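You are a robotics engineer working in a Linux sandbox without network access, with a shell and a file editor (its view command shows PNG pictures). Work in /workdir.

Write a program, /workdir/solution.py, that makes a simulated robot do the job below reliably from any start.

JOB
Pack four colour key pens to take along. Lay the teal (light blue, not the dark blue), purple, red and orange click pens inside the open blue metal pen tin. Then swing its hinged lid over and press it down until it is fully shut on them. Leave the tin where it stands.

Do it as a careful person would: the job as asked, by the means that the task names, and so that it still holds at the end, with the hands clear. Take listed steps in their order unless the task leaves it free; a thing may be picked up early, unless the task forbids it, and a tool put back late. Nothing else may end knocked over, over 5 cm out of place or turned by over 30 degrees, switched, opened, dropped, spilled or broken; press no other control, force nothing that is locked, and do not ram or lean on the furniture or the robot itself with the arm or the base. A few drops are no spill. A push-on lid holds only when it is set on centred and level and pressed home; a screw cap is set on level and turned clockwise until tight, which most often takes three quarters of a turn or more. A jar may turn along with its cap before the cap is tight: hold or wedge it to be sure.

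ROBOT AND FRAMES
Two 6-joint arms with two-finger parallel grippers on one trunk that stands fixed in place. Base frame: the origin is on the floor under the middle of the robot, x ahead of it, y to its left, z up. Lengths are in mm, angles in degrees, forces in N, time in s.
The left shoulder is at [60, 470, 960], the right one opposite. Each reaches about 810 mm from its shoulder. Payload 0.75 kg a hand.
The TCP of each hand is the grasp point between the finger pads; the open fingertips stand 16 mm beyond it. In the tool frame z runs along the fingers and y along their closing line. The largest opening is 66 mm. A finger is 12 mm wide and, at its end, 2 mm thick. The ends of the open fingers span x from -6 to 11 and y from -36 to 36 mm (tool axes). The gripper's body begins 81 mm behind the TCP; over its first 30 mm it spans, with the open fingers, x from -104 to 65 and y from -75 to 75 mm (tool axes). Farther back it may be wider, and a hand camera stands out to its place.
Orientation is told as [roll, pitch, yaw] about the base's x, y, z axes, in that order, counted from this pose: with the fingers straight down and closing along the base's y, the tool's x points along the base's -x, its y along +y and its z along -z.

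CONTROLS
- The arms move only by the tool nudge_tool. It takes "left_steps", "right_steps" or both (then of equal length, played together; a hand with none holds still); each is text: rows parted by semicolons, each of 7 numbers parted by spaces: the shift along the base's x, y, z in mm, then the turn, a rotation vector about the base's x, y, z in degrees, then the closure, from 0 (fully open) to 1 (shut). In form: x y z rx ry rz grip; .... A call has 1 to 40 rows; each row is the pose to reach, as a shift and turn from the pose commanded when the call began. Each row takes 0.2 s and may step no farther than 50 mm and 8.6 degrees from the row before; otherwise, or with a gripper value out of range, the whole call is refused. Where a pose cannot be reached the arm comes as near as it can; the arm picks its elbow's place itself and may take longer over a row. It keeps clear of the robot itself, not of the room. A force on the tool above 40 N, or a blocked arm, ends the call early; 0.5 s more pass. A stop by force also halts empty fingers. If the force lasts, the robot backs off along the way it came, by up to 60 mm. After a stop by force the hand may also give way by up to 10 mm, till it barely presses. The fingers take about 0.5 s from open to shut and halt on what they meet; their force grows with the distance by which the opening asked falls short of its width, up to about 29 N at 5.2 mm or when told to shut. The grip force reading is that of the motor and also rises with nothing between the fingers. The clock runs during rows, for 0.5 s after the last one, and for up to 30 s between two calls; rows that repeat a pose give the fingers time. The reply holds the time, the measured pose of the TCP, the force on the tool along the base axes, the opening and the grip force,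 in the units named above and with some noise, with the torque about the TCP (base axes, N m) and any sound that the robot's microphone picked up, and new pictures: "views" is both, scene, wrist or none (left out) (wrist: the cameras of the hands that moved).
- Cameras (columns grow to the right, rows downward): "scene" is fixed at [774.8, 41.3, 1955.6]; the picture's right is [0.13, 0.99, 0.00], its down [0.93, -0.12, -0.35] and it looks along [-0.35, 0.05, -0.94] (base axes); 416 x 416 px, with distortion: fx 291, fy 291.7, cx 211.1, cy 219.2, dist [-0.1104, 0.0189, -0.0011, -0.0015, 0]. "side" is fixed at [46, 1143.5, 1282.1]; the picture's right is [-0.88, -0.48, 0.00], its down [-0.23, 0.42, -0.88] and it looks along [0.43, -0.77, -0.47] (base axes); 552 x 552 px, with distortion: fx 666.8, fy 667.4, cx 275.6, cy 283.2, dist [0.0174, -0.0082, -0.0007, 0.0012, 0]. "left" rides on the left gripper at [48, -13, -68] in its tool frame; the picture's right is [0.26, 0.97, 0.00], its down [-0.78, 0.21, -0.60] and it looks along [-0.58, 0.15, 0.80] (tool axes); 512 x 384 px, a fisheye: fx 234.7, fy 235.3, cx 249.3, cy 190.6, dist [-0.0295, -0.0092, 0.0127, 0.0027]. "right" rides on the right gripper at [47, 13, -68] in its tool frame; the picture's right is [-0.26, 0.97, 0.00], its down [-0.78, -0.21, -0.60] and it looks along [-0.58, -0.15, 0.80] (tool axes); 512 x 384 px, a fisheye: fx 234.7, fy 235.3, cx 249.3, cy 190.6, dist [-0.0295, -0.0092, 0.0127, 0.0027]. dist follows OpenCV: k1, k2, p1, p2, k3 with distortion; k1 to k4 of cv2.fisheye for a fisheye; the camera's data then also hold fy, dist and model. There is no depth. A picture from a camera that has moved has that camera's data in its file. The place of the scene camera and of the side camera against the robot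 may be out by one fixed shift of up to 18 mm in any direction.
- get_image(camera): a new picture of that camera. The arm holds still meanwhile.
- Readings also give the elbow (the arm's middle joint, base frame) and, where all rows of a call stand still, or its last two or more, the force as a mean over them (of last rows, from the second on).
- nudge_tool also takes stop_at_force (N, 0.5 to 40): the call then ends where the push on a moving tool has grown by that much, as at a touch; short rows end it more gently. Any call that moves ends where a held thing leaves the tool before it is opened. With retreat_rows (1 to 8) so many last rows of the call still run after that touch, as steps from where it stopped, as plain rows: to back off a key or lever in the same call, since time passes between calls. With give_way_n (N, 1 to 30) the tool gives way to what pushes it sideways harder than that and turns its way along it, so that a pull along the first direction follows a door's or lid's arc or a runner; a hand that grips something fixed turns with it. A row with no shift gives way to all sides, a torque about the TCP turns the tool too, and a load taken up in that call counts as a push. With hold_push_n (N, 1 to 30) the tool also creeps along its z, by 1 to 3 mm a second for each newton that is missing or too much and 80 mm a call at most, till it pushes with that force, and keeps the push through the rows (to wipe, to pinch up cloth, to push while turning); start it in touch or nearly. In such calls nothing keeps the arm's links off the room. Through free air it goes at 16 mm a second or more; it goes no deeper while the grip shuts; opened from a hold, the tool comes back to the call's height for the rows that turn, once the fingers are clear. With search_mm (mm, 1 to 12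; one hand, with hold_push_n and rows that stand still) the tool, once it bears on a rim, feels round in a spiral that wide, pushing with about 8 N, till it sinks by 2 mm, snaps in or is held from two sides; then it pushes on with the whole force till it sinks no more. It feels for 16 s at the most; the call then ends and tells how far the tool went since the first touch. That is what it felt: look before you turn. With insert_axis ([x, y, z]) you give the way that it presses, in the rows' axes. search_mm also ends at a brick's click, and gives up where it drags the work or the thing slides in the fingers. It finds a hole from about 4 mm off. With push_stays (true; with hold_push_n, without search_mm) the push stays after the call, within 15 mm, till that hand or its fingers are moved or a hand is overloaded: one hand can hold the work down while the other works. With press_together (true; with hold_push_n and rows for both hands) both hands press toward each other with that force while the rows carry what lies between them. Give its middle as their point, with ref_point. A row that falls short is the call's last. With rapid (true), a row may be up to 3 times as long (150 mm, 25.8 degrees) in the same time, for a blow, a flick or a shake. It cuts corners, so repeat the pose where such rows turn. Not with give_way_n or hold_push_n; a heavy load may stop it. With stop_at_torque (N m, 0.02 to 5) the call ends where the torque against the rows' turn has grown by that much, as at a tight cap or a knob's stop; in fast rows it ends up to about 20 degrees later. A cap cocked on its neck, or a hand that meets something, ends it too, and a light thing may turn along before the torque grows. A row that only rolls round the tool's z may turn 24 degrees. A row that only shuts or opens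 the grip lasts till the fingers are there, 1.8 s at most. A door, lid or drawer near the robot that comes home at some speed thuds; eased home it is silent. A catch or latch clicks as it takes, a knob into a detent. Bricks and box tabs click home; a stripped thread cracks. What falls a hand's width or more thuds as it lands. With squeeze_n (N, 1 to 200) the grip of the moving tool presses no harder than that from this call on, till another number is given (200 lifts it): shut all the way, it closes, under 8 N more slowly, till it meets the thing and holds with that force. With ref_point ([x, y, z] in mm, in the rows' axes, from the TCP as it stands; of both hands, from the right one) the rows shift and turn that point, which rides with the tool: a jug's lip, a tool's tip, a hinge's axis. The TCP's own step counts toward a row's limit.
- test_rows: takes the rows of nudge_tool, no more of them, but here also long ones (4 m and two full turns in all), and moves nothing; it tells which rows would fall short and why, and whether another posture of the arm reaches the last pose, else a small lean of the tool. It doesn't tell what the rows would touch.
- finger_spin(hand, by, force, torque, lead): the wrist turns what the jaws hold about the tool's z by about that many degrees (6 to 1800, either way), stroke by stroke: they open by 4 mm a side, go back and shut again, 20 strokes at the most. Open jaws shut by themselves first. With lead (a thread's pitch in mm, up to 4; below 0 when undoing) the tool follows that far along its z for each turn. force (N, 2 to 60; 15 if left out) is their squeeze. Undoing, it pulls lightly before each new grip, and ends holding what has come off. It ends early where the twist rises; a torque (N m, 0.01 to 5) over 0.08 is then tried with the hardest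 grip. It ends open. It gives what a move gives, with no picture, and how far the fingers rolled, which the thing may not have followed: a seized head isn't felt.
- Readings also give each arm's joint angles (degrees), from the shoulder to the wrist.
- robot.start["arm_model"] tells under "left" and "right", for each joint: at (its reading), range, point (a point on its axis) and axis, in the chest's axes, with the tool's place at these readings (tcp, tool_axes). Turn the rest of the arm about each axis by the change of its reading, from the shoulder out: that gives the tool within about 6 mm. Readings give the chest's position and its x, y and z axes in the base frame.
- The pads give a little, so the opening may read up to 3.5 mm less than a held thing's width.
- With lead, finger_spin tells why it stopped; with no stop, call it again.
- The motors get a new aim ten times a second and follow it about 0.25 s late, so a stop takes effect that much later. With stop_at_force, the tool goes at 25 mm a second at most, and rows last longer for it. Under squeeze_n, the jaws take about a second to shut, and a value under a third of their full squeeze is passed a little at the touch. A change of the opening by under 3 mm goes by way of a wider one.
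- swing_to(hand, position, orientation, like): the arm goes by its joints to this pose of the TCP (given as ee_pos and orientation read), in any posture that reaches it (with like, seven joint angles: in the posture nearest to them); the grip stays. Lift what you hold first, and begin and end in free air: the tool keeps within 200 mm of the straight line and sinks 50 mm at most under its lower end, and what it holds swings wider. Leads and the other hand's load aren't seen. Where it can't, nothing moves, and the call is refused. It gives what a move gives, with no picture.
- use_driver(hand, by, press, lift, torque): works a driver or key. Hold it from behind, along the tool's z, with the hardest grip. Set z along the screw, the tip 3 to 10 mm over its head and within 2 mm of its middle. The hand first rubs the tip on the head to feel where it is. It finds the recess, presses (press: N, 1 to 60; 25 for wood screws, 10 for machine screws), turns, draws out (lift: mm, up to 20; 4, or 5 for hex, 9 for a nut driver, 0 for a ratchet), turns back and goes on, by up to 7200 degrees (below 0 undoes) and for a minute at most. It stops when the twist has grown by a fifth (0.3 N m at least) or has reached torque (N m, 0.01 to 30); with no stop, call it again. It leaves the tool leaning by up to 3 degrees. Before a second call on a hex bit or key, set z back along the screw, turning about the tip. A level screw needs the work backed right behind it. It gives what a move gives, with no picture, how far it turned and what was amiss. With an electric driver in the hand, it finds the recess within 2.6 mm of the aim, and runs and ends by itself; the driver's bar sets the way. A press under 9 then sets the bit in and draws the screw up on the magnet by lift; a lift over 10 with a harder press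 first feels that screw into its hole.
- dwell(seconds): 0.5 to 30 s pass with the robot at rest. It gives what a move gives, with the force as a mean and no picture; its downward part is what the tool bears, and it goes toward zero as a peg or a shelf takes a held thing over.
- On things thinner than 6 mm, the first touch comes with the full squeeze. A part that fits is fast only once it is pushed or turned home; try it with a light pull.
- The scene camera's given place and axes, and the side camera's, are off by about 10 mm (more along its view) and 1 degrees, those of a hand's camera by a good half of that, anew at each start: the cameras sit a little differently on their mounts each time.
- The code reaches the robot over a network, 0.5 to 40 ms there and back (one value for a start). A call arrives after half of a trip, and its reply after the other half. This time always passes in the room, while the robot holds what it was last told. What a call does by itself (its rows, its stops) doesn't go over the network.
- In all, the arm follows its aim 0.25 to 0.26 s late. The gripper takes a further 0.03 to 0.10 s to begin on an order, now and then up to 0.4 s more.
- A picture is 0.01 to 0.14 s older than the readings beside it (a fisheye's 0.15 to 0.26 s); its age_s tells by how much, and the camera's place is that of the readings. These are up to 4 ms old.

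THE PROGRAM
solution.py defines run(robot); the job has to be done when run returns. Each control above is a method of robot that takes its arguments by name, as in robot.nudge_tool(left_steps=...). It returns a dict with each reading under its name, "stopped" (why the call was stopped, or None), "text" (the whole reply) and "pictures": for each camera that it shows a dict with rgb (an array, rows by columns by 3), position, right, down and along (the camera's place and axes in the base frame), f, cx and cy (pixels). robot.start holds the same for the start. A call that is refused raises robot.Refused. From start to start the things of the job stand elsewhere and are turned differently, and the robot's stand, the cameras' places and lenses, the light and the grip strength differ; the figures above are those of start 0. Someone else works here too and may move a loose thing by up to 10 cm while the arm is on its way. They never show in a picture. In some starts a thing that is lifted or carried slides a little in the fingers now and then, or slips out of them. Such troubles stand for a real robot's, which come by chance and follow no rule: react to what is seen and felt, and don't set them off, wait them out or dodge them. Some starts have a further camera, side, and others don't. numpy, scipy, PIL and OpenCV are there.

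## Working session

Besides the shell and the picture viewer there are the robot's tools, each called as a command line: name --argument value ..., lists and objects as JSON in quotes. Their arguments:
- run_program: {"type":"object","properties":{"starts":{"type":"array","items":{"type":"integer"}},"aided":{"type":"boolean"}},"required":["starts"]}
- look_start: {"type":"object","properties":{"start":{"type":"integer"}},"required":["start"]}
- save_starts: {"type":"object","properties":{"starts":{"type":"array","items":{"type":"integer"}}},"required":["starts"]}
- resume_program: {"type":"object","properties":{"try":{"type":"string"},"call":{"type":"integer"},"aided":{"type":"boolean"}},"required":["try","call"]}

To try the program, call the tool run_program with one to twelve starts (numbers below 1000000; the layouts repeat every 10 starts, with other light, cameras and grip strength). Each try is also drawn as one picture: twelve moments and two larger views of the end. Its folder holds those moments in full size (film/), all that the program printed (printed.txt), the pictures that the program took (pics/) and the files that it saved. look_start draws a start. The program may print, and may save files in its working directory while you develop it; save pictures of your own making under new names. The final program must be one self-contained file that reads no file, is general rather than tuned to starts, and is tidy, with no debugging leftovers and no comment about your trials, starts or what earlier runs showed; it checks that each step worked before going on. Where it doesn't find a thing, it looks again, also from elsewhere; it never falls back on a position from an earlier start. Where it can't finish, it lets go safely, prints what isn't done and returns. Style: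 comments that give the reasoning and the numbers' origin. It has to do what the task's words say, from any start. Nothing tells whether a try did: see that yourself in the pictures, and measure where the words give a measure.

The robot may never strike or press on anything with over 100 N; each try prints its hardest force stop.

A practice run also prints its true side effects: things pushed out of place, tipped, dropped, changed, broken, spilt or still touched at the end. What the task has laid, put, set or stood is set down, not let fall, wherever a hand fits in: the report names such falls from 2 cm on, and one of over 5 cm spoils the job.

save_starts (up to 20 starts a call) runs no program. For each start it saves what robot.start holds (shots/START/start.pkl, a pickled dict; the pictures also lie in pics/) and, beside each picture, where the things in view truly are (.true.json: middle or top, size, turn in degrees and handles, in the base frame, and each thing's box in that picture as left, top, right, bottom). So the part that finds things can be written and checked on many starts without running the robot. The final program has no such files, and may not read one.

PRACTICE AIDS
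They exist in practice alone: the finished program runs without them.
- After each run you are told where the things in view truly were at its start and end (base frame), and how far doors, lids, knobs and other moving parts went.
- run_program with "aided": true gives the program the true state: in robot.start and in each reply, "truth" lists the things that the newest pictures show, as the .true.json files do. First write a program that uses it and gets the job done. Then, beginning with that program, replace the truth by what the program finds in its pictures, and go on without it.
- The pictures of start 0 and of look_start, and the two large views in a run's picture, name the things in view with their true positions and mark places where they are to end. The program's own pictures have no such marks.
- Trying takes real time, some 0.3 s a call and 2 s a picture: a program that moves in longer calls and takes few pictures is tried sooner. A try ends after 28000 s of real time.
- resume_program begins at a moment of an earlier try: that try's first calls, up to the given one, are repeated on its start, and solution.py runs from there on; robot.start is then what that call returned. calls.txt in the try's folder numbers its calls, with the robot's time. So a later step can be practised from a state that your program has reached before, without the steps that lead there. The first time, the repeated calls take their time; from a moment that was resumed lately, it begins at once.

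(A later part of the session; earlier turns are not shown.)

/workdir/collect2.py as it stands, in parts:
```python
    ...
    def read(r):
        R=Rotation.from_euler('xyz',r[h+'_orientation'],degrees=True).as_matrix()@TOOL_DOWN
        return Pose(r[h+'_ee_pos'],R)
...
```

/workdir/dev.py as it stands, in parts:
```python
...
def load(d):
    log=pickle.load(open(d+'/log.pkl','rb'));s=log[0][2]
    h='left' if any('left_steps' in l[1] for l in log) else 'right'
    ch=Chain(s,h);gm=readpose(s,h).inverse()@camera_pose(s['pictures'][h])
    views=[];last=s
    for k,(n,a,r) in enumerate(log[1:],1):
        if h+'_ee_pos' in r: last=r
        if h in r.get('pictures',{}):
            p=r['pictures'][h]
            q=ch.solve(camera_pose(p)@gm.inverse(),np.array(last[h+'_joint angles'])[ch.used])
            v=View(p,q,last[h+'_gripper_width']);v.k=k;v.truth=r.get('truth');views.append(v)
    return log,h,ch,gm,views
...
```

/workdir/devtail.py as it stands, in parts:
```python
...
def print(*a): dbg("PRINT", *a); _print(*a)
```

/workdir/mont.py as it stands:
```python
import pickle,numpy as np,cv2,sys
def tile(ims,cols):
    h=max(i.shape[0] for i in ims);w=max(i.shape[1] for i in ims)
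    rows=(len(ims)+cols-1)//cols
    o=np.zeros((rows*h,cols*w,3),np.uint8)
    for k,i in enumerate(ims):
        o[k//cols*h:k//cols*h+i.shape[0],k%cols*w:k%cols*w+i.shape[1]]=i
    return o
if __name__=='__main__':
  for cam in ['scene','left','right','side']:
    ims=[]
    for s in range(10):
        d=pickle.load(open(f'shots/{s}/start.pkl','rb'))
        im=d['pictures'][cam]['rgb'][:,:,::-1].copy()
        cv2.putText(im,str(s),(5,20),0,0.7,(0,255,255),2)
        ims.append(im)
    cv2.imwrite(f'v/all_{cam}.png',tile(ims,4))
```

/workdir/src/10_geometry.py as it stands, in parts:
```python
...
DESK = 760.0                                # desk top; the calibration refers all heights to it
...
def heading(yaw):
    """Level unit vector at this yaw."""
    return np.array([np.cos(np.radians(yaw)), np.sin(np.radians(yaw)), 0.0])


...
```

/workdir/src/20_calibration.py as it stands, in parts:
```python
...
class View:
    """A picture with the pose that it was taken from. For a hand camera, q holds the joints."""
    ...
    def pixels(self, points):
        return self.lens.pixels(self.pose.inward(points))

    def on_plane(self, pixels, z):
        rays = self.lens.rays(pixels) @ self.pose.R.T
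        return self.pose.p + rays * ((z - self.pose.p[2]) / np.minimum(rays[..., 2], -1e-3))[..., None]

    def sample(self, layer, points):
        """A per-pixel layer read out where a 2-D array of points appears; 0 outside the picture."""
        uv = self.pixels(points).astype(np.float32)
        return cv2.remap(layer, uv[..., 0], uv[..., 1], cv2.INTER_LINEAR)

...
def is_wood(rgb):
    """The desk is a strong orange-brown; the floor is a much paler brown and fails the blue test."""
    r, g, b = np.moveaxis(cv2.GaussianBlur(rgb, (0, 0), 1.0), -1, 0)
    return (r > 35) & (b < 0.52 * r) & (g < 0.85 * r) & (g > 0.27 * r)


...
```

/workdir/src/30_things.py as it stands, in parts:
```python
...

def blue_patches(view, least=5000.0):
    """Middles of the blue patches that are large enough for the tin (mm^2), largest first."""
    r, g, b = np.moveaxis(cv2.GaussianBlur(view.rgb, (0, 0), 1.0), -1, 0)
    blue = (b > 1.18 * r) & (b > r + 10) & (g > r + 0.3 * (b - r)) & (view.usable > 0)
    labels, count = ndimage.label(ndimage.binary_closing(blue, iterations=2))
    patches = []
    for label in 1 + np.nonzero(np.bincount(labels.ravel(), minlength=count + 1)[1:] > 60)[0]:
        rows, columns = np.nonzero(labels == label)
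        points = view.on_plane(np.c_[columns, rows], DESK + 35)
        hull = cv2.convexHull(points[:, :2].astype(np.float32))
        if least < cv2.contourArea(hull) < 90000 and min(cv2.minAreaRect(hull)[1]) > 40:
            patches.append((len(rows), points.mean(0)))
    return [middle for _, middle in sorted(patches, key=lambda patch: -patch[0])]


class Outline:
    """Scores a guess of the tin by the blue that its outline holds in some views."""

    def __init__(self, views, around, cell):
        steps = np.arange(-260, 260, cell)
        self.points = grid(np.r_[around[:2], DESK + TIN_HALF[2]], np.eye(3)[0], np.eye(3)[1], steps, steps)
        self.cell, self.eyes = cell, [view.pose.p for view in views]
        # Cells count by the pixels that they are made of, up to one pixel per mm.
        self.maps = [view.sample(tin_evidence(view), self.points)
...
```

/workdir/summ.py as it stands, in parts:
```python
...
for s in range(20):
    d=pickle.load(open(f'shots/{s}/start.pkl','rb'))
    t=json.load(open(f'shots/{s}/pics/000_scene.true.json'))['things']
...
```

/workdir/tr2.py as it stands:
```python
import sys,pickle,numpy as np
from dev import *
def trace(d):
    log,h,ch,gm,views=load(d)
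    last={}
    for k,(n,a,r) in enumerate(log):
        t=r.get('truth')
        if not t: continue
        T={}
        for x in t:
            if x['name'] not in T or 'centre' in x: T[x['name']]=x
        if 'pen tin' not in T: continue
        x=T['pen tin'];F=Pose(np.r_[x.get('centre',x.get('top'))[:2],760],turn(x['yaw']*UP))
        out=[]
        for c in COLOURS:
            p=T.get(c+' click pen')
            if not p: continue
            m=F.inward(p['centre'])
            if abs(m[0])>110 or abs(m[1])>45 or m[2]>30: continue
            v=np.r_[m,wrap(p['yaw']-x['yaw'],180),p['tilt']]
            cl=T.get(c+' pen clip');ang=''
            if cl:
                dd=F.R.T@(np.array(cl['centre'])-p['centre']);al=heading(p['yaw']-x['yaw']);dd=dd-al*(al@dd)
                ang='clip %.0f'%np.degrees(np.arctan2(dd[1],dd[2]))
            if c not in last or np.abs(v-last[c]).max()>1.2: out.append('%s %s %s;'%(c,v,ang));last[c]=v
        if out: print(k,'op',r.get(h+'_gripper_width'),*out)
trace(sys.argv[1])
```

save_starts --starts '[89,90,91,92,93,94,95,96,97,98,99,100,101,102,103,104,105,106,107,108]'

```text
shots/89: start.pkl, pics/000_scene.true.json, pics/000_right.true.json, pics/000_left.true.json, pics/000_side.true.json
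shots/90: start.pkl, pics/000_scene.true.json, pics/000_right.true.json, pics/000_left.true.json, pics/000_side.true.json
shots/91: start.pkl, pics/000_scene.true.json, pics/000_right.true.json, pics/000_left.true.json, pics/000_side.true.json
shots/92: start.pkl, pics/000_scene.true.json, pics/000_right.true.json, pics/000_left.true.json, pics/000_side.true.json
shots/93: start.pkl, pics/000_scene.true.json, pics/000_right.true.json, pics/000_left.true.json, pics/000_side.true.json
shots/94: start.pkl, pics/000_scene.true.json, pics/000_right.true.json, pics/000_left.true.json, pics/000_side.true.json
shots/95: start.pkl, pics/000_scene.true.json, pics/000_right.true.json, pics/000_left.true.json, pics/000_side.true.json
shots/96: start.pkl, pics/000_scene.true.json, pics/000_right.true.json, pics/000_left.true.json, pics/000_side.true.json
shots/97: start.pkl, pics/000_scene.true.json, pics/000_right.true.json, pics/000_left.true.json, pics/000_side.true.json
shots/98: start.pkl, pics/000_scene.true.json, pics/000_right.true.json, pics/000_left.true.json, pics/000_side.true.json
shots/99: start.pkl, pics/000_scene.true.json, pics/000_right.true.json, pics/000_left.true.json, pics/000_side.true.json
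shots/100: start.pkl, pics/000_scene.true.json, pics/000_right.true.json, pics/000_left.true.json, pics/000_side.true.json
shots/101: start.pkl, pics/000_scene.true.json, pics/000_right.true.json, pics/000_left.true.json, pics/000_side.true.json
shots/102: start.pkl, pics/000_scene.true.json, pics/000_right.true.json, pics/000_left.true.json, pics/000_side.true.json
shots/103: start.pkl, pics/000_scene.true.json, pics/000_right.true.json, pics/000_left.true.json, pics/000_side.true.json
shots/104: start.pkl, pics/000_scene.true.json, pics/000_right.true.json, pics/000_left.true.json, pics/000_side.true.json
shots/105: start.pkl, pics/000_scene.true.json, pics/000_right.true.json, pics/000_left.true.json, pics/000_side.true.json
shots/106: start.pkl, pics/000_scene.true.json, pics/000_right.true.json, pics/000_left.true.json, pics/000_side.true.json
shots/107: start.pkl, pics/000_scene.true.json, pics/000_right.true.json, pics/000_left.true.json, pics/000_side.true.json
shots/108: start.pkl, pics/000_scene.true.json, pics/000_right.true.json, pics/000_left.true.json, pics/000_side.true.json
```

```bash
cd /workdir && cat > sc.py <<'EOF'
from dev import *
import json
rows=[]
for s in sorted(int(x) for x in os.listdir('shots')):
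    d=pickle.load(open(f'shots/{s}/start.pkl','rb'))
    T={}
    for c in d['pictures']:
        for x in json.load(open(f'shots/{s}/pics/000_{c}.true.json'))['things']:
            if x['name']=='pen tin': T=x
    p=np.array(T.get('centre',T.get('top')))
    v=View(d['pictures']['scene'])
    P=blue_patches(v)
    r,g,b=np.moveaxis(cv2.GaussianBlur(v.rgb,(0,0),1.0),-1,0)
    uv=v.pixels(p).round().astype(int);tin=v.rgb[uv[1]-2:uv[1]+3,uv[0]-2:uv[0]+3].reshape(-1,3).mean(0)
    uv=v.pixels(np.array([0,0,850.])).round().astype(int);tr=v.rgb[uv[1]-5:uv[1]+6,uv[0]-5:uv[0]+6].reshape(-1,3).mean(0)
    w=np.median(v.rgb[is_wood(v.rgb)],axis=0)
    e=[int(np.linalg.norm((q-p)[:2])) for q in P]
    rows.append((s,tin,tr,w))
    if len(e)!=1 or e[0]>45: print(s,e,'tin',tin,'trunk',tr,'wood',w,'side' in d['pictures'])
A=np.array([[t[2]/t[0],k[2]/k[0],w[2]/w[0],w[1]/w[0],w[0],t[2]] for s,t,k,w in rows])
np.set_printoptions(precision=2);print('tin b/r, trunk b/r, wood b/r, g/r, wood r, tin b');print(np.percentile(A,[0,5,50,95,100],axis=0))
o=np.argsort(A[:,1]);sel=[rows[i][0] for i in list(o[:2])+list(o[-2:])+list(np.argsort(A[:,4])[[0,-1]])];print(sel)
ims=[]
for s in sel:
    im=pickle.load(open(f'shots/{s}/start.pkl','rb'))['pictures']['scene']['rgb'][:,:,::-1].copy();cv2.putText(im,str(s),(5,20),0,0.7,(0,255,255),2);ims.append(im)
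cv2.imwrite('v/a.png',tile(ims,3))
EOF
python sc.py
```

```text
1 [27, 720, 446, 337, 975, 486] tin [129.4 157.5 189.6] trunk [42.  47.6 54.6] wood [91. 53. 28.] True
12 [46] tin [60.2 76.8 96.6] trunk [nan nan nan] wood [115.  62.  32.] True
48 [489, 41, 320] tin [128.6 157.4 185.5] trunk [nan nan nan] wood [101.  58.  29.] True
60 [51] tin [112.4 134.6 162.3] trunk [60.  60.  65.4] wood [112.  60.  30.] True
85 [57] tin [ 92.4 111.3 134.3] trunk [71.1 72.6 78.6] wood [120.  65.  33.] True
94 [67] tin [36.7 37.  39.8] trunk [44.  43.2 45.7] wood [91. 47. 22.] True
101 [55] tin [ 81.5  99.8 119.3] trunk [96.7 54.2 29.1] wood [104.  56.  27.] True
tin b/r, trunk b/r, wood b/r, g/r, wood r, tin b
[[  1.08    nan   0.24   0.52  87.    39.84]
 [  1.22    nan   0.25   0.52  93.85 115.17]
 [  1.52    nan   0.27   0.54 107.5  154.2 ]
 [  1.81    nan   0.29   0.56 120.   199.95]
 [  1.95    nan   0.31   0.58 123.   219.76]]
[58, 18, 77, 79, 82, 107]/workdir/sc.py:15: RuntimeWarning: Mean of empty slice.
  uv=v.pixels(np.array([0,0,850.])).round().astype(int);tr=v.rgb[uv[1]-5:uv[1]+6,uv[0]-5:uv[0]+6].reshape(-1,3).mean(0)
numpy/_core/_methods.py:136: RuntimeWarning: invalid value encountered in divide
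  ret = um.true_divide(
```

View /workdir/v/a.png

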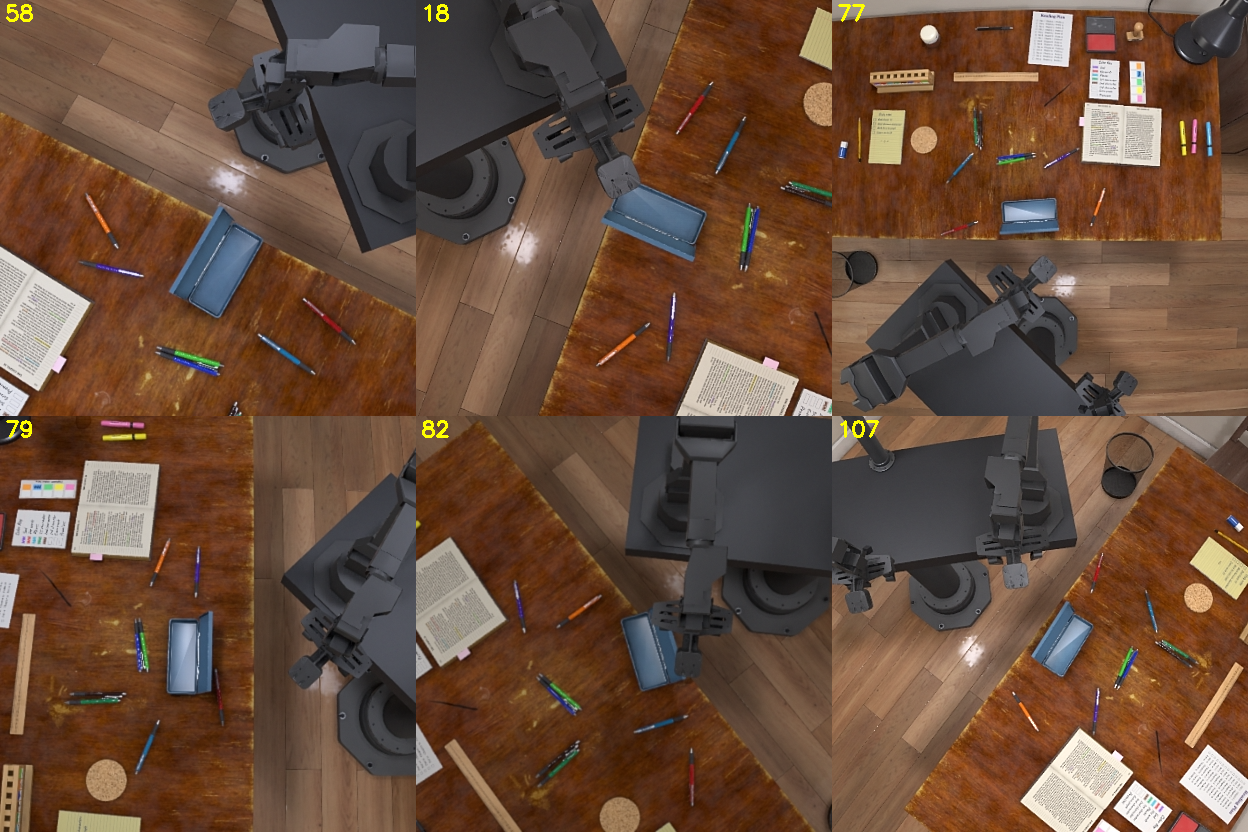

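```bash
cd /workdir && python - <<'EOF'
s=open('src/30_things.py').read()
a=s.index('def blue_patches');b=s.index('class Outline')
s=s[:a]+'''def blue_patches(view):
    """Blue patches on the desk that are large enough for the tin: (area in mm^2, middle), largest first.
    The tin has at least 1.4 times as much blue as red; the robot's grey reaches 1.3 in bluish light."""
    r, g, b = np.moveaxis(cv2.GaussianBlur(view.rgb, (0, 0), 1.0), -1, 0)
    blue = (b > 1.3 * r) & (b > r + 14) & (g > r + 0.3 * (b - r)) & (view.usable > 0)
    labels, count = ndimage.label(ndimage.binary_closing(blue, iterations=2))
    wood, patches = (is_wood(view.rgb) * view.usable).astype(np.float32), []
    for label in 1 + np.nonzero(np.bincount(labels.ravel(), minlength=count + 1)[1:] > 60)[0]:
        rows, columns = np.nonzero(labels == label)
        points = view.on_plane(np.c_[columns, rows], DESK + 35)
        middle, hull = points.mean(0), cv2.convexHull(points[:, :2].astype(np.float32))
        around = view.sample(wood, middle + np.array([[130 * heading(a) for a in range(0, 360, 5)]]))
        if 3000 < cv2.contourArea(hull) < 90000 and min(cv2.minAreaRect(hull)[1]) > 35 and around.mean() > 0.15:
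            patches.append((cv2.contourArea(hull), middle))
    return sorted(patches, key=lambda patch: -patch[0])


'''+s[b:]
open('src/30_things.py','w').write(s)
EOF
cat > sc.py <<'EOF'
from dev import *
import json
n={}
for s in sorted(int(x) for x in os.listdir('shots')):
    d=pickle.load(open(f'shots/{s}/start.pkl','rb'))
    for c in d['pictures']:
        for x in json.load(open(f'shots/{s}/pics/000_{c}.true.json'))['things']:
            if x['name']=='pen tin': T=x
    p=np.array(T.get('centre',T.get('top')))
    for c in d['pictures']:
        v=View(d['pictures'][c]);P=blue_patches(v)
        e=[(int(a),int(np.linalg.norm((q-p)[:2]))) for a,q in P]
        n.setdefault(c,[]).append(e[0] if e else (0,-1))
        if any(x[1]>80 for x in e) or (c=='scene' and (not e or e[0][0]<12000)): print(s,c,e,[q for a,q in P])
for c in n:
    A=np.array(n[c]);print(c,len(A),'found',(A[:,0]>0).sum(),'area',np.percentile(A[A[:,0]>0,0],[0,10,50,100]),'err',np.percentile(A[A[:,0]>0,1],[50,90,100]))
EOF
python sc.py
```

```text
0 left [(16963, 20), (3740, 713)] [array([538.5, 503.4, 795. ]), array([1209.7,  211.2,  795. ])]
1 side [(10409, 129)] [array([ 632.8, -546.6,  795. ])]
5 left [(32082, 72), (4812, 870)] [array([562.2, 394.3, 795. ]), array([1337.5,  143.3,  795. ])]
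7 left [(7849, 29), (3096, 569)] [array([492.1, 496.9, 795. ]), array([1000.1,  260.8,  795. ])]
9 side [(17253, 31), (4673, 680)] [array([ 491.7, -604.3,  795. ]), array([  118.4, -1203.2,   795. ])]
10 right [(7231, 105)] [array([507.9, 411. , 795. ])]
10 left [(14139, 22), (4366, 699)] [array([538.8, 494.3, 795. ]), array([1196.3,  214.9,  795. ])]
15 left [(34584, 84), (7540, 970)] [array([607.4, 433. , 795. ]), array([1445.6,  147.3,  795. ])]
50 left [(17067, 20), (3846, 704)] [array([539.5, 508.2, 795. ]), array([1203.1,  217.8,  795. ])]
51 side [(7340, 81)] [array([ 562.2, -634. ,  795. ])]
52 side [(20486, 25), (4844, 831)] [array([ 438.1, -547.2,  795. ]), array([  131.9, -1306. ,   795. ])]
54 side [(68138, 64), (6446, 706)] [array([ 386.6, -616.7,  795. ]), array([  143. , -1211.1,   795. ])]
55 left [(42387, 66), (12025, 1006)] [array([585.3, 426.8, 795. ]), array([1483.2,  146.1,  795. ])]
56 side [(64925, 117), (17996, 126), (6925, 575)] [array([ 494.8, -655.6,  795. ]), array([ 508.5, -412.9,  795. ]), array([  208.2, -1028.8,   795. ])]
58 right [(3843, 759)] [array([1155.1,  232.9,  795. ])]
58 left [(20481, 55), (3504, 672)] [array([477.6, 490.7, 795. ]), array([1058.3,  233.8,  795. ])]
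59 side [(26598, 29), (5641, 696)] [array([ 501.8, -607. ,  795. ]), array([  152.7, -1242.7,   795. ])]
60 left [(18561, 22), (4012, 650)] [array([535.7, 504.6, 795. ]), array([1146.3,  225.8,  795. ])]
62 side [(23914, 55), (5146, 702)] [array([ 437.1, -473.9,  795. ]), array([  143.7, -1171.9,   795. ])]
65 left [(36263, 65), (8226, 911)] [array([569.8, 408.4, 795. ]), array([1388.2,  159.9,  795. ])]
70 right [(7019, 107)] [array([469.1, 444.4, 795. ])]
70 left [(18130, 10), (4633, 708)] [array([554.9, 513.6, 795. ]), array([1201.3,  206.7,  795. ])]
75 left [(33544, 59), (5314, 827)] [array([550.5, 402.6, 795. ]), array([1302.4,  170.5,  795. ])]
78 left [(27904, 34), (3610, 644)] [array([468.7, 510.2, 795. ]), array([1037.4,  252.8,  795. ])]
80 left [(14399, 25), (3447, 710)] [array([536.1, 492.6, 795. ]), array([1205.1,  206.7,  795. ])]
82 side [(20236, 24), (5381, 779)] [array([ 446.1, -528.5,  795. ]), array([  154.1, -1258.5,   795. ])]
83 side [(80098, 89)] [array([417.3, 606.6, 795. ])]
84 side [(55798, 35), (5642, 703)] [array([ 397.1, -588.1,  795. ]), array([  147. , -1209.6,   795. ])]
85 left [(36540, 56), (6302, 854)] [array([568.2, 418.9, 795. ]), array([1333.3,  176.6,  795. ])]
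86 side [(13478, 103)] [array([ 608.3, -505.6,  795. ])]
87 scene [(8176, 48), (8154, 45)] [array([544.9, 523.7, 795. ]), array([485.8, 482.2, 795. ])]
87 side [(26526, 53), (5754, 542)] [array([445.1, 541.1, 795. ]), array([987.8, 297.1, 795. ])]
88 left [(32033, 35), (4128, 663)] [array([472.1, 509.7, 795. ]), array([1054.1,  244.6,  795. ])]
88 side [(10111, 92)] [array([396.9, 610.2, 795. ])]
90 left [(17169, 18), (4433, 701)] [array([540.1, 499.6, 795. ]), array([1194.8,  209.8,  795. ])]
91 side [(8936, 140), (3821, 128)] [array([ 646.1, -579.2,  795. ]), array([ 387.3, -525.6,  795. ])]
95 left [(34895, 50), (5526, 806)] [array([541.4, 408.4, 795. ]), array([1284.4,  184.2,  795. ])]
100 left [(20576, 21), (4623, 688)] [array([536.3, 505.3, 795. ]), array([1184. ,  218.1,  795. ])]
101 side [(12034, 94)] [array([ 595.3, -545.6,  795. ])]
104 side [(59098, 73), (6010, 757)] [array([ 380.1, -622.6,  795. ]), array([  119.2, -1256.9,   795. ])]
105 right [(5903, 881)] [array([1375.7,  221.8,  795. ])]
105 left [(40542, 66), (7658, 933)] [array([574.1, 410.5, 795. ]), array([1409.1,  155. ,  795. ])]
108 left [(30328, 39), (3387, 669)] [array([484.2, 511.2, 795. ]), array([1066.3,  255.8,  795. ])]
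scene 80 found 80 area [ 8176.  17980.1 20066.  28398. ] err [25.  41.1 69. ]
right 80 found 44 area [ 3383.   5739.2 18525.5 30482. ] err [ 46.   72.7 881. ]
left 80 found 41 area [ 6176. 10887. 20481. 42387.] err [38. 65. 84.]
side 80 found 75 area [ 7340.  12611.6 30194.  80098. ] err [ 39.   80.6 140. ]
```

```bash
cd /workdir && for s in 31 32 33 44; do echo == $s; grep " down 0" runs/010_start$s/dbg.txt; python tr2.py runs/010_start$s | awk '$3<20' | awk 'NR>0' | grep -v " 2[0-9]\.  *-\?[0-9]*\.  *[0-9]*\. *\] clip" ; done
```

```text
== 31
[48]   lane -14 3 (-14, 18) room 11.5 down 0 [-0.2 -1.8  0.2]
[77]   lane 6 9 (-16, 18) room 11.5 down 0 [-1.8 -2.3  1.5]
[106]   lane 0 6 (-16, 18) room 6.0 down 0 [ 1.   0.1 -3.1]
[136]   lane -13 3 (-16, 17) room 11.0 down 0 [ 0.8 -0.4  0.4]
47 op 8.8 teal [  6.  -11.7  17.    0.    9. ] clip 10;
48 op 8.8 teal [  6.  -11.7  13.    0.    9. ] clip 10;
49 op 13.7 teal [  6.2 -10.3   9.    0.   30. ] clip 36;
76 op 8.9 purple [ 7.1  8.9 17.  -1.  12. ] clip -14;
77 op 8.9 purple [ 7.1  8.9 12.  -1.  12. ] clip -14;
78 op 13.7 purple [6.5 9.7 9.  0.  0. ] clip 6;
106 op 8.9 red [-1.4  0.2 17.  -1.   5. ] clip -4;
107 op 8.9 teal [  6.  -11.7   9.   -1.   30. ] ; purple [6.5 9.7 9.  0.  5. ] clip -6;
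108 op 13.7 teal [  5.6 -28.1   9.   -2.   55. ] ; purple [  6.6  23.3   9.   -1.  113. ] clip -115; red [-1.8  2.4  9.  -1.  30. ] clip 32;
135 op 8.6 orange [ -3.4 -12.3  17.    0.    1. ] clip -6;
136 op 8.6 orange [ -3.4 -12.3  12.    0.    1. ] clip -6;
137 op 13.8 teal [  4.7 -27.8   9.   -2.   51. ] clip -46; purple [  5.9  27.    9.    0.  113. ] clip -115; red [ -1.6   8.8   9.    4.  112. ] clip -114; orange [-3.2 -7.4  9.  -2.   0. ] clip 8;
== 32
[47]   lane -16 0 (-16, 18) room 11.5 down 0 [ 2.  -3.4  3.1]
[76]   lane 2 6 (-16, 18) room 11.5 down 0 [ 2.5 -1.1  1. ]
[105]   lane -12 6 (-12, 17) room 11.5 down 0 [ 0.4 -0.2  0.8]
[134]   lane 1 6 (-16, 18) room 4.7 down 0 [-2.3 -0.7 -3.3]
46 op 8.7 teal [ -4.3 -13.4  16.    1.    3. ] clip -5;
47 op 8.7 teal [ -5.2 -13.   11.    1.    3. ] clip -4;
48 op 13.5 teal [ -5.6 -13.9   9.    1.    5. ] clip -6;
75 op 8.6 purple [-0.7  3.5 16.   0.   7. ] clip -11;
76 op 8.6 purple [-1.1  2.6 12.   0.   7. ] clip -5;
77 op 13.6 teal [ -5.5 -26.9   9.   -1.  113. ] clip 113; purple [-0.4  4.5  9.  -2.  55. ] clip 60;
78 op 13.6 purple [ -0.3   9.8   9.   -3.  113. ] clip 117;
104 op 8.6 red [ -6.2 -12.6  19.    1.    4. ] clip -5;
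105 op 8.6 red [ -6.2 -12.6  13.    1.    4. ] clip -6;
106 op 13.8 teal [ -4.9 -29.4   9.    0.  112. ] clip 112; red [-6.3 -7.1  9.   0.  28. ] clip 25;
107 op 13.8 red [-6.7 -8.   9.   0.  30. ] clip 32;
133 op 8.8 orange [ 3.5  0.7 19.   1.   7. ] clip -6;
134 op 8.8 red [-5.4 -7.5  9.   0.  31. ] clip 32; orange [ 4.3  2.5 18.   1.   7. ] clip -12;
135 op 8.8 teal [ -5.4 -28.1   9.    0.  113. ] clip 112; purple [ -0.7  11.2   9.   -3.  112. ] clip 112;
136 op 13.6 teal [ -5.6 -25.9   9.    1.  113. ] clip 115; purple [  0.7  24.7   9.    4.  112. ] clip 113; red [-6.6 -2.6  9.   0.  90. ] clip 90; orange [ 2.7 14.1  9.   4.  23. ] clip 20;
137 op 13.6 orange [ 3.1 15.   9.   4.  30. ] clip 23;
== 33
[48]   lane -16 0 (-16, 18) room 11.5 down 0 [ 1.2 -0.2  0.9]
[78]   lane 1 15 (-10, 16) room 11.5 down 0 [-0.4 -1.7 -0.5]
[107]   lane -2 6 (-16, 18) room 8.3 down 0 [ 0.5 -0.3  0.1]
[136]   lane -8 6 (-16, 18) room 4.8 down 0 [ 0.5 -0.  -2.1]
47 op 8.9 teal [  1.8 -16.3  19.    0.    1. ] clip 1;
48 op 8.9 teal [  1.8 -16.3  13.    0.    1. ] clip 1;
49 op 13.8 teal [  1.1 -15.6   9.   -1.    0. ] clip -0;
78 op 8.4 purple [-3.5  0.8 16.   0.  20. ] clip 25;
79 op 13.7 purple [-3.4  6.4  9.   0.  79. ] clip 83;
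80 op 13.6 purple [ -3.4   9.3   9.    0.  113. ] clip 113;
107 op 8.7 red [-0.  -2.8 15.  -1.   4. ] clip -5;
108 op 13.7 teal [  0.4 -17.7   9.   -2.  113. ] clip 113; purple [ -3.2  17.7   9.   -5.  112. ] clip 114; red [ 0.7 -0.7  9.  -1.  24. ] clip 27;
109 op 13.7 red [ 0.7  0.7  9.  -1.  30. ] clip 25;
136 op 8.6 teal [  0.4 -19.1   9.   -2.   97. ] clip 98; orange [-0.1 -8.5 17.   0.   9. ] clip 1;
137 op 13.8 teal [  1.8 -19.1   9.   -2.  113. ] clip 113; purple [ -3.2  20.6   9.   -4.  113. ] clip 114; red [  1.5   7.    9.   -2.  103. ] clip 106; orange [ 0.6 -5.   9.  -1.   0. ] clip 6;
138 op 13.8 red [  1.6   8.5   9.   -2.  113. ] clip 113;
== 44
[47]   lane -14 3 (-14, 18) room 11.5 down 0 [-0.6 -2.3  0.1]
[76]   lane 13 24 (-16, 18) room 11.5 down 0 [ 0.7 -0.9  0.9]
[105]   lane -16 0 (-16, 18) room 8.2 down 0 [ 0.4  0.8 -1.7]
[134]   lane -5 6 (-16, 18) room 1.9 down 0 [ 0.7 -0.6 -4.1]
46 op 8.9 teal [  4.  -11.5  18.   -1.   22. ] clip 26;
47 op 8.9 teal [  5.4 -11.3  13.   -1.   22. ] clip 24;
48 op 13.8 teal [  4.6 -10.7   9.   -1.   30. ] clip 26;
49 op 13.8 teal [  4.9  -3.5   9.   -1.  113. ] clip 115;
76 op 8.6 purple [ 2.8 14.  16.  -1.  21. ] clip -22;
77 op 13.8 purple [ 1.9 19.6  9.   4.   8. ] clip -3;
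78 op 13.9 purple [ 2.8 14.   9.   4.  81. ] clip -82;
104 op 8.9 red [ -3.2 -16.2  13.    0.    2. ] clip -7;
105 op 8.9 red [ -3.7 -17.1  10.    0.    1. ] clip 6;
106 op 13.7 teal [  4.7   6.5   9.    7.  112. ] clip 114; purple [ 1.6 26.   9.   3.  30. ] clip 33; red [ -3.6 -13.5   9.    0.   37. ] clip 39;
107 op 13.7 red [ -3.2 -11.3   9.    0.   60. ] clip 57;
133 op 8.7 red [ -3.8 -12.1   9.    0.   62. ] clip 67; orange [-1. -3. 19.  0.  3.] clip -7;
134 op 8.7 red [ -4.  -10.7   9.    0.   63. ] clip 62;
135 op 8.7 red [ -4.6 -11.5   9.    0.   65. ] clip 65;
136 op 13.8 teal [  3.   12.6   9.    6.  112. ] clip 112; purple [ 0.6 28.   9.   1.  32. ] clip 37; red [ -4.8 -10.1   9.   -2.  113. ] clip 113; orange [-2.9  4.6 16.   0.  46. ] clip -80;
137 op 13.5 purple [ 1.2 28.8  9.   1.  35. ] clip 32; red [ -5.  -13.7   9.    0.  112. ] clip 113; orange [-3.4 -1.3  9.   3.  70. ] clip -68;
```

```bash
cd /workdir && python - <<'EOF'
import pickle
log=pickle.load(open('runs/010_start32/log.pkl','rb'))
for k in range(74,80):
    n,a,r=log[k];print(k,n,r['time'],r['right_gripper_width'],r['right_grasp_force'],a.get('right_steps','')[-100:])
print(log[77][2]['text'][:900])
EOF
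sed -n 74,80p runs/010_start32/calls.txt | cut -c1-200
cat > exp2.py <<'EOF'
import numpy as np
def show(r,tag):
    T={x['name']:x for x in r['truth']}
    print(tag,'t',r['time'],'op',r['right_gripper_width'],'f',r['right_grasp_force'],[(n[:6],T[n].get('centre',T[n].get('top')),T[n]['yaw'],T[n].get('tilt')) for n in ('pen tin','teal click pen','purple click pen') if n in T])
def run(robot):
    show(robot.start,'start')
    for w in SEQ:
        r=robot.nudge_tool(right_steps=';'.join('0 0 0 0 0 0 %.4f'%(1-x/66) for x in w),views='none');show(r,w)
    show(robot.dwell(seconds=2),'end')
EOF
(echo "SEQ=[[18]]"; cat exp2.py) > solution.py
```

```text
74 nudge_tool 136.8 8.6 33.1 .000;-1.489 -1.073 -13.191 -0.228 -0.197 0.013 1.000;-1.489 -1.073 -13.191 -0.228 -0.197 0.013 1.000
75 nudge_tool 138.4 8.6 32.8 40 1.000;1.962 -1.193 -8.065 -0.074 0.052 -0.040 1.000;1.962 -1.193 -8.065 -0.074 0.052 -0.040 1.000
76 nudge_tool 139.8 8.6 32.8  0.027 1.000;0.018 0.100 -4.993 0.031 -0.008 0.027 1.000;0.018 0.100 -4.993 0.031 -0.008 0.027 1.000
77 nudge_tool 141.3 13.6 0.0 .000 0.000 0.788;0.000 0.000 0.000 0.000 0.000 0.000 0.788;0.000 0.000 0.000 0.000 0.000 0.000 0.788
78 nudge_tool 143.7 13.6 0.3  0.788;5.645 -1.655 51.243 -0.621 -2.414 -0.210 0.788;5.645 -1.655 51.243 -0.621 -2.414 -0.210 0.788
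79 nudge_tool 145.4 13.6 0.1  0.788;-5.839 -0.555 96.784 -0.474 0.119 -0.405 0.788;-5.839 -0.555 96.784 -0.474 0.119 -0.405 0.788
time: 141.3
left_ee_pos: [287.1, -34.2, 967.1]
left_orientation: [0.9, 0.6, -0.1]
left_contact_force: [0.1, 0.1, 0.6]
left_mean force: [0.08, -0.05, -0.01]
left_torque: [-0.02, -0.02, -0.02]
left_gripper_width: 66.1
left_grasp_force: 0.1
left_joint angles: [65.7, 47.0, 0.0, 34.2, 0.2, 99.9, 65.6]
left_elbow: [165.0, 231.9, 1120.3]
right_ee_pos: [422.1, -523.5, 782.4]
right_orientation: [5.1, 2.4, 24.7]
right_contact_force: [-8.5, 2.4, 3.7]
right_mean force: [-8.22, 1.85, 4.41]
right_torque: [0.06, 0.09, -0.04]
right_gripper_width: 13.6
right_grasp_force: 0.0
right_joint angles: [-9.9, 25.5, 0.0, 112.7, 3.8, 46.7, -37.3]
right_elbow: [239.5, -499.9, 1205.4]
right joints allow a turn about the tool's z of: [210.0, -130.0]
chest position: [0.1, 0.0, 960.0]
chest axes: [[1.0, 0.0, 0.0], [0.0, 1.0, 0.0], [0.0, 0.0, 1.0]]
74 136.8 s nudge_tool
75 138.4 s nudge_tool
76 139.8 s nudge_tool
77 141.3 s nudge_tool
78 143.7 s nudge_tool
79 145.4 s nudge_tool
80 147.2 s nudge_tool
```

resume_program --try "runs/010_start32" --call 76 --aided true

```text
start 32: the program ran to its end; ended at 143 s after 2 calls; force stops 0; side effects: pen teal is still touched; picture: runs/014_start32/film.png
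truly, at the start (base frame, mm): teal click pen middle [598.0, -463.0, 765.0], turned 113.0 degrees; pen tin top [422.0, -527.0, 764.0], turned 22.0 degrees; purple click pen middle [343.0, -862.0, 765.0], turned 19.0 degrees; orange click pen middle [340.0, -710.0, 765.0], turned -47.0 degrees; red click pen middle [718.0, -377.0, 765.0], turned -174.0 degrees; pen tin lid middle [401.0, -475.0, 821.0], turned to 115.0 degrees (shut 0.0, open 115.0); pen tin middle [422.0, -527.0, 772.0], turned 22.0 degrees; orange pen clip middle [309.0, -678.0, 772.0], turned to -0.0 degrees (shut 0.0, open 9.0)
truly, at the end (base frame, mm): teal click pen middle [425.0, -541.0, 769.0], turned -157.0 degrees; pen tin top [422.0, -527.0, 764.0], turned 23.0 degrees; purple click pen middle [421.0, -524.0, 769.0], turned 21.0 degrees; orange click pen middle [340.0, -710.0, 765.0], turned -47.0 degrees; red click pen middle [718.0, -377.0, 765.0], turned -174.0 degrees; pen tin lid middle [401.0, -475.0, 821.0], turned to 115.0 degrees (shut 0.0, open 115.0); pen tin middle [422.0, -527.0, 772.0], turned 23.0 degrees; teal pen clip middle [465.0, -520.0, 775.0], turned to -0.0 degrees (shut 0.0, open 9.0); purple pen clip middle [377.0, -533.0, 766.0], turned to -0.0 degrees (shut 0.0, open 9.0); teal pen button middle [484.0, -516.0, 769.0], slid to -0.0 (shut 0.0, open 8.0); purple pen button middle [361.0, -546.0, 769.0], slid to -0.0 (shut 0.0, open 8.0); orange pen clip middle [309.0, -678.0, 772.0], turned to -0.0 degrees (shut 0.0, open 9.0); lime green pen button middle [580.0, -680.0, 765.0], slid to -0.0 (shut 0.0, open 8.0); blue pen clip middle [579.0, -701.0, 769.0], turned to -0.0 degrees (shut 0.0, open 9.0); lime green click pen middle [545.0, -733.0, 765.0],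 turned -124.0 degrees; blue click pen middle [557.0, -741.0, 765.0], turned -127.0 degrees
truly, parts that move: pen tin lid turns from 0 (shut) to 115 (open) degrees: 115 at the start, 115 to 115 on the way, 115 at the end; orange pen clip turns from 0 (shut) to 9 (open) degrees: -0 at the start, -0 to -0 on the way, -0 at the end; teal pen clip turns from 0 (shut) to 9 (open) degrees: -0 at the start, -0 to -0 on the way, -0 at the end; teal pen button slides from 0 (shut) to 8 (open) mm: -0 at the start, -0 to -0 on the way, -0 at the end; lime green pen button slides from 0 (shut) to 8 (open) mm: -0 at the start, -0 to -0 on the way, -0 at the end; brown pen button slides from 0 (shut) to 8 (open) mm: -0 at the start, -0 to -0 on the way, -0 at the end; green pen clip turns from 0 (shut) to 9 (open) degrees: -0 at the start, -0 to -0 on the way, -0 at the end; red pen clip turns from 0 (shut) to 9 (open) degrees: -0 at the start, -0 to -0 on the way, -0 at the end
start t 139.4 op 8.6 f 33.0 [('pen ti', [422.0, -527.0, 772.0], 23.0, 0), ('teal c', [425.0, -542.0, 769.0], -157.0, 2), ('purple', [421.0, -524.0, 772.0], 22.0, 7)]
[18] t 140.6 op 17.6 f 0.0 [('pen ti', [422.0, -527.0, 772.0], 23.0, 0), ('teal c', [425.0, -541.0, 769.0], -157.0, 30), ('purple', [421.0, -524.0, 769.0], 21.0, 113)]
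end t 143.2 op 17.6 f 0.1 [('pen ti', [422.0, -527.0, 772.0], 23.0, 0), ('teal c', [425.0, -541.0, 769.0], -157.0, 30), ('purple', [421.0, -524.0, 769.0], 21.0, 113)]
```

```bash
cd /workdir && (echo "SEQ=[[14]]"; cat exp2.py) > solution.py
```

```text
(no output)
```

resume_program --try "runs/010_start32" --call 76 --aided true

```text
start 32: the program ran to its end; ended at 143 s after 2 calls; force stops 0; side effects: pen purple is still touched; picture: runs/015_start32/film.png
truly, at the start (base frame, mm): teal click pen middle [598.0, -463.0, 765.0], turned 113.0 degrees; pen tin top [422.0, -527.0, 764.0], turned 22.0 degrees; purple click pen middle [343.0, -862.0, 765.0], turned 19.0 degrees; orange click pen middle [340.0, -710.0, 765.0], turned -47.0 degrees; red click pen middle [718.0, -377.0, 765.0], turned -174.0 degrees; pen tin lid middle [401.0, -475.0, 821.0], turned to 115.0 degrees (shut 0.0, open 115.0); pen tin middle [422.0, -527.0, 772.0], turned 22.0 degrees; orange pen clip middle [309.0, -678.0, 772.0], turned to -0.0 degrees (shut 0.0, open 9.0)
truly, at the end (base frame, mm): teal click pen middle [430.0, -553.0, 769.0], turned -156.0 degrees; pen tin top [422.0, -527.0, 764.0], turned 23.0 degrees; purple click pen middle [421.0, -523.0, 769.0], turned 19.0 degrees; orange click pen middle [340.0, -710.0, 765.0], turned -47.0 degrees; red click pen middle [718.0, -377.0, 765.0], turned -174.0 degrees; pen tin lid middle [401.0, -475.0, 821.0], turned to 115.0 degrees (shut 0.0, open 115.0); pen tin middle [422.0, -527.0, 772.0], turned 23.0 degrees; purple pen clip middle [376.0, -530.0, 769.0], turned to -0.0 degrees (shut 0.0, open 9.0); teal pen clip middle [474.0, -541.0, 767.0], turned to -0.0 degrees (shut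 0.0, open 9.0); teal pen button middle [489.0, -527.0, 769.0], slid to -0.0 (shut 0.0, open 8.0); purple pen button middle [360.0, -544.0, 769.0], slid to -0.0 (shut 0.0, open 8.0); orange pen clip middle [309.0, -678.0, 772.0], turned to -0.0 degrees (shut 0.0, open 9.0); lime green pen button middle [580.0, -680.0, 765.0], slid to -0.0 (shut 0.0, open 8.0); blue pen clip middle [579.0, -701.0, 769.0], turned to -0.0 degrees (shut 0.0, open 9.0); lime green click pen middle [545.0, -733.0, 765.0], turned -124.0 degrees; blue click pen middle [557.0, -741.0, 765.0], turned -127.0 degrees
truly, parts that move: pen tin lid turns from 0 (shut) to 115 (open) degrees: 115 at the start, 115 to 115 on the way, 115 at the end; orange pen clip turns from 0 (shut) to 9 (open) degrees: -0 at the start, -0 to -0 on the way, -0 at the end; teal pen clip turns from 0 (shut) to 9 (open) degrees: -0 at the start, -0 to -0 on the way, -0 at the end; purple pen clip turns from 0 (shut) to 9 (open) degrees: -0 at the start, -0 to -0 on the way, -0 at the end; purple pen button slides from 0 (shut) to 8 (open) mm: -0 at the start, -0 to -0 on the way, -0 at the end; lime green pen button slides from 0 (shut) to 8 (open) mm: -0 at the start, -0 to -0 on the way, -0 at the end; blue pen clip turns from 0 (shut) to 9 (open) degrees: -0 at the start, -0 to -0 on the way, -0 at the end; brown pen button slides from 0 (shut) to 8 (open) mm: -0 at the start, -0 to -0 on the way, -0 at the end
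start t 139.4 op 8.6 f 33.0 [('pen ti', [422.0, -527.0, 772.0], 23.0, 0), ('teal c', [425.0, -542.0, 769.0], -157.0, 2), ('purple', [421.0, -524.0, 772.0], 22.0, 7)]
[14] t 140.7 op 13.6 f 0.0 [('pen ti', [422.0, -527.0, 772.0], 23.0, 0), ('teal c', [430.0, -553.0, 769.0], -156.0, 104), ('purple', [420.0, -523.0, 769.0], 19.0, 90)]
end t 143.2 op 13.6 f 0.1 [('pen ti', [422.0, -527.0, 772.0], 23.0, 0), ('teal c', [430.0, -553.0, 769.0], -156.0, 104), ('purple', [421.0, -523.0, 769.0], 19.0, 90)]
```

```bash
cd /workdir && (echo "SEQ=[[16],[16],[10],[12],[12],[17],[17]]"; cat exp2.py) > solution.py
```

```text
(no output)
```

resume_program --try "runs/010_start32" --call 76 --aided true

```text
start 32: the program ran to its end; ended at 149 s after 8 calls; force stops 0; side effects: pen teal is still touched; picture: runs/016_start32/film.png
truly, at the start (base frame, mm): teal click pen middle [598.0, -463.0, 765.0], turned 113.0 degrees; pen tin top [422.0, -527.0, 764.0], turned 22.0 degrees; purple click pen middle [343.0, -862.0, 765.0], turned 19.0 degrees; orange click pen middle [340.0, -710.0, 765.0], turned -47.0 degrees; red click pen middle [718.0, -377.0, 765.0], turned -174.0 degrees; pen tin lid middle [401.0, -475.0, 821.0], turned to 115.0 degrees (shut 0.0, open 115.0); pen tin middle [422.0, -527.0, 772.0], turned 22.0 degrees; orange pen clip middle [309.0, -678.0, 772.0], turned to -0.0 degrees (shut 0.0, open 9.0)
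truly, at the end (base frame, mm): teal click pen middle [425.0, -541.0, 769.0], turned -157.0 degrees; pen tin top [422.0, -527.0, 764.0], turned 23.0 degrees; purple click pen middle [421.0, -525.0, 769.0], turned 23.0 degrees; orange click pen middle [340.0, -710.0, 765.0], turned -47.0 degrees; red click pen middle [718.0, -377.0, 765.0], turned -174.0 degrees; pen tin lid middle [401.0, -475.0, 821.0], turned to 115.0 degrees (shut 0.0, open 115.0); pen tin middle [422.0, -527.0, 772.0], turned 23.0 degrees; teal pen clip middle [465.0, -520.0, 775.0], turned to -0.0 degrees (shut 0.0, open 9.0); purple pen clip middle [377.0, -536.0, 769.0], turned to -0.0 degrees (shut 0.0, open 9.0); purple pen button middle [363.0, -550.0, 769.0], slid to -0.0 (shut 0.0, open 8.0); orange pen clip middle [309.0, -678.0, 772.0], turned to -0.0 degrees (shut 0.0, open 9.0); lime green pen button middle [580.0, -680.0, 765.0], slid to -0.0 (shut 0.0, open 8.0); blue pen clip middle [579.0, -701.0, 769.0], turned to -0.0 degrees (shut 0.0, open 9.0); lime green click pen middle [545.0, -733.0, 765.0], turned -124.0 degrees; blue click pen middle [557.0, -741.0, 765.0], turned -127.0 degrees; brown pen button middle [672.0, -676.0, 765.0], slid to -0.0 (shut 0.0, open 8.0)
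truly, parts that move: pen tin lid turns from 0 (shut) to 115 (open) degrees: 115 at the start, 115 to 115 on the way, 115 at the end; orange pen clip turns from 0 (shut) to 9 (open) degrees: -0 at the start, -0 to -0 on the way, -0 at the end; teal pen clip turns from 0 (shut) to 9 (open) degrees: -0 at the start, -0 to -0 on the way, -0 at the end; purple pen clip turns from 0 (shut) to 9 (open) degrees: -0 at the start, -0 to -0 on the way, -0 at the end; purple pen button slides from 0 (shut) to 8 (open) mm: -0 at the start, -0 to -0 on the way, -0 at the end; lime green pen button slides from 0 (shut) to 8 (open) mm: -0 at the start, -0 to -0 on the way, -0 at the end; blue pen clip turns from 0 (shut) to 9 (open) degrees: -0 at the start, -0 to -0 on the way, -0 at the end; brown pen button slides from 0 (shut) to 8 (open) mm: -0 at the start, -0 to -0 on the way, -0 at the end
start t 139.4 op 8.6 f 33.0 [('pen ti', [422.0, -527.0, 772.0], 23.0, 0), ('teal c', [425.0, -542.0, 769.0], -157.0, 2), ('purple', [421.0, -524.0, 772.0], 22.0, 7)]
[16] t 140.6 op 15.6 f 0.0 [('pen ti', [422.0, -527.0, 772.0], 23.0, 0), ('teal c', [425.0, -541.0, 769.0], -157.0, 28), ('purple', [422.0, -526.0, 769.0], 22.0, 90)]
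[16] t 141.4 op 15.6 f 0.1 [('pen ti', [422.0, -527.0, 772.0], 23.0, 0), ('teal c', [425.0, -541.0, 769.0], -157.0, 30), ('purple', [422.0, -526.0, 769.0], 22.0, 90)]
[10] t 142.3 op 10.1 f 1.5 [('pen ti', [422.0, -527.0, 772.0], 23.0, 0), ('teal c', [425.0, -541.0, 769.0], -157.0, 30), ('purple', [421.0, -525.0, 769.0], 23.0, 86)]
[12] t 143.6 op 12.0 f 0.1 [('pen ti', [422.0, -527.0, 772.0], 23.0, 0), ('teal c', [425.0, -541.0, 769.0], -157.0, 30), ('purple', [421.0, -525.0, 769.0], 23.0, 92)]
[12] t 144.3 op 12.0 f 0.0 [('pen ti', [422.0, -527.0, 772.0], 23.0, 0), ('teal c', [425.0, -541.0, 769.0], -157.0, 30), ('purple', [421.0, -525.0, 769.0], 23.0, 91)]
[17] t 145.2 op 16.9 f 0.1 [('pen ti', [422.0, -527.0, 772.0], 23.0, 0), ('teal c', [425.0, -541.0, 769.0], -157.0, 30), ('purple', [421.0, -525.0, 769.0], 23.0, 90)]
[17] t 146.0 op 16.9 f 0.1 [('pen ti', [422.0, -527.0, 772.0], 23.0, 0), ('teal c', [425.0, -541.0, 769.0], -157.0, 30), ('purple', [421.0, -525.0, 769.0], 23.0, 90)]
end t 148.5 op 16.4 f 0.0 [('pen ti', [422.0, -527.0, 772.0], 23.0, 0), ('teal c', [425.0, -541.0, 769.0], -157.0, 30), ('purple', [421.0, -525.0, 769.0], 23.0, 90)]
```

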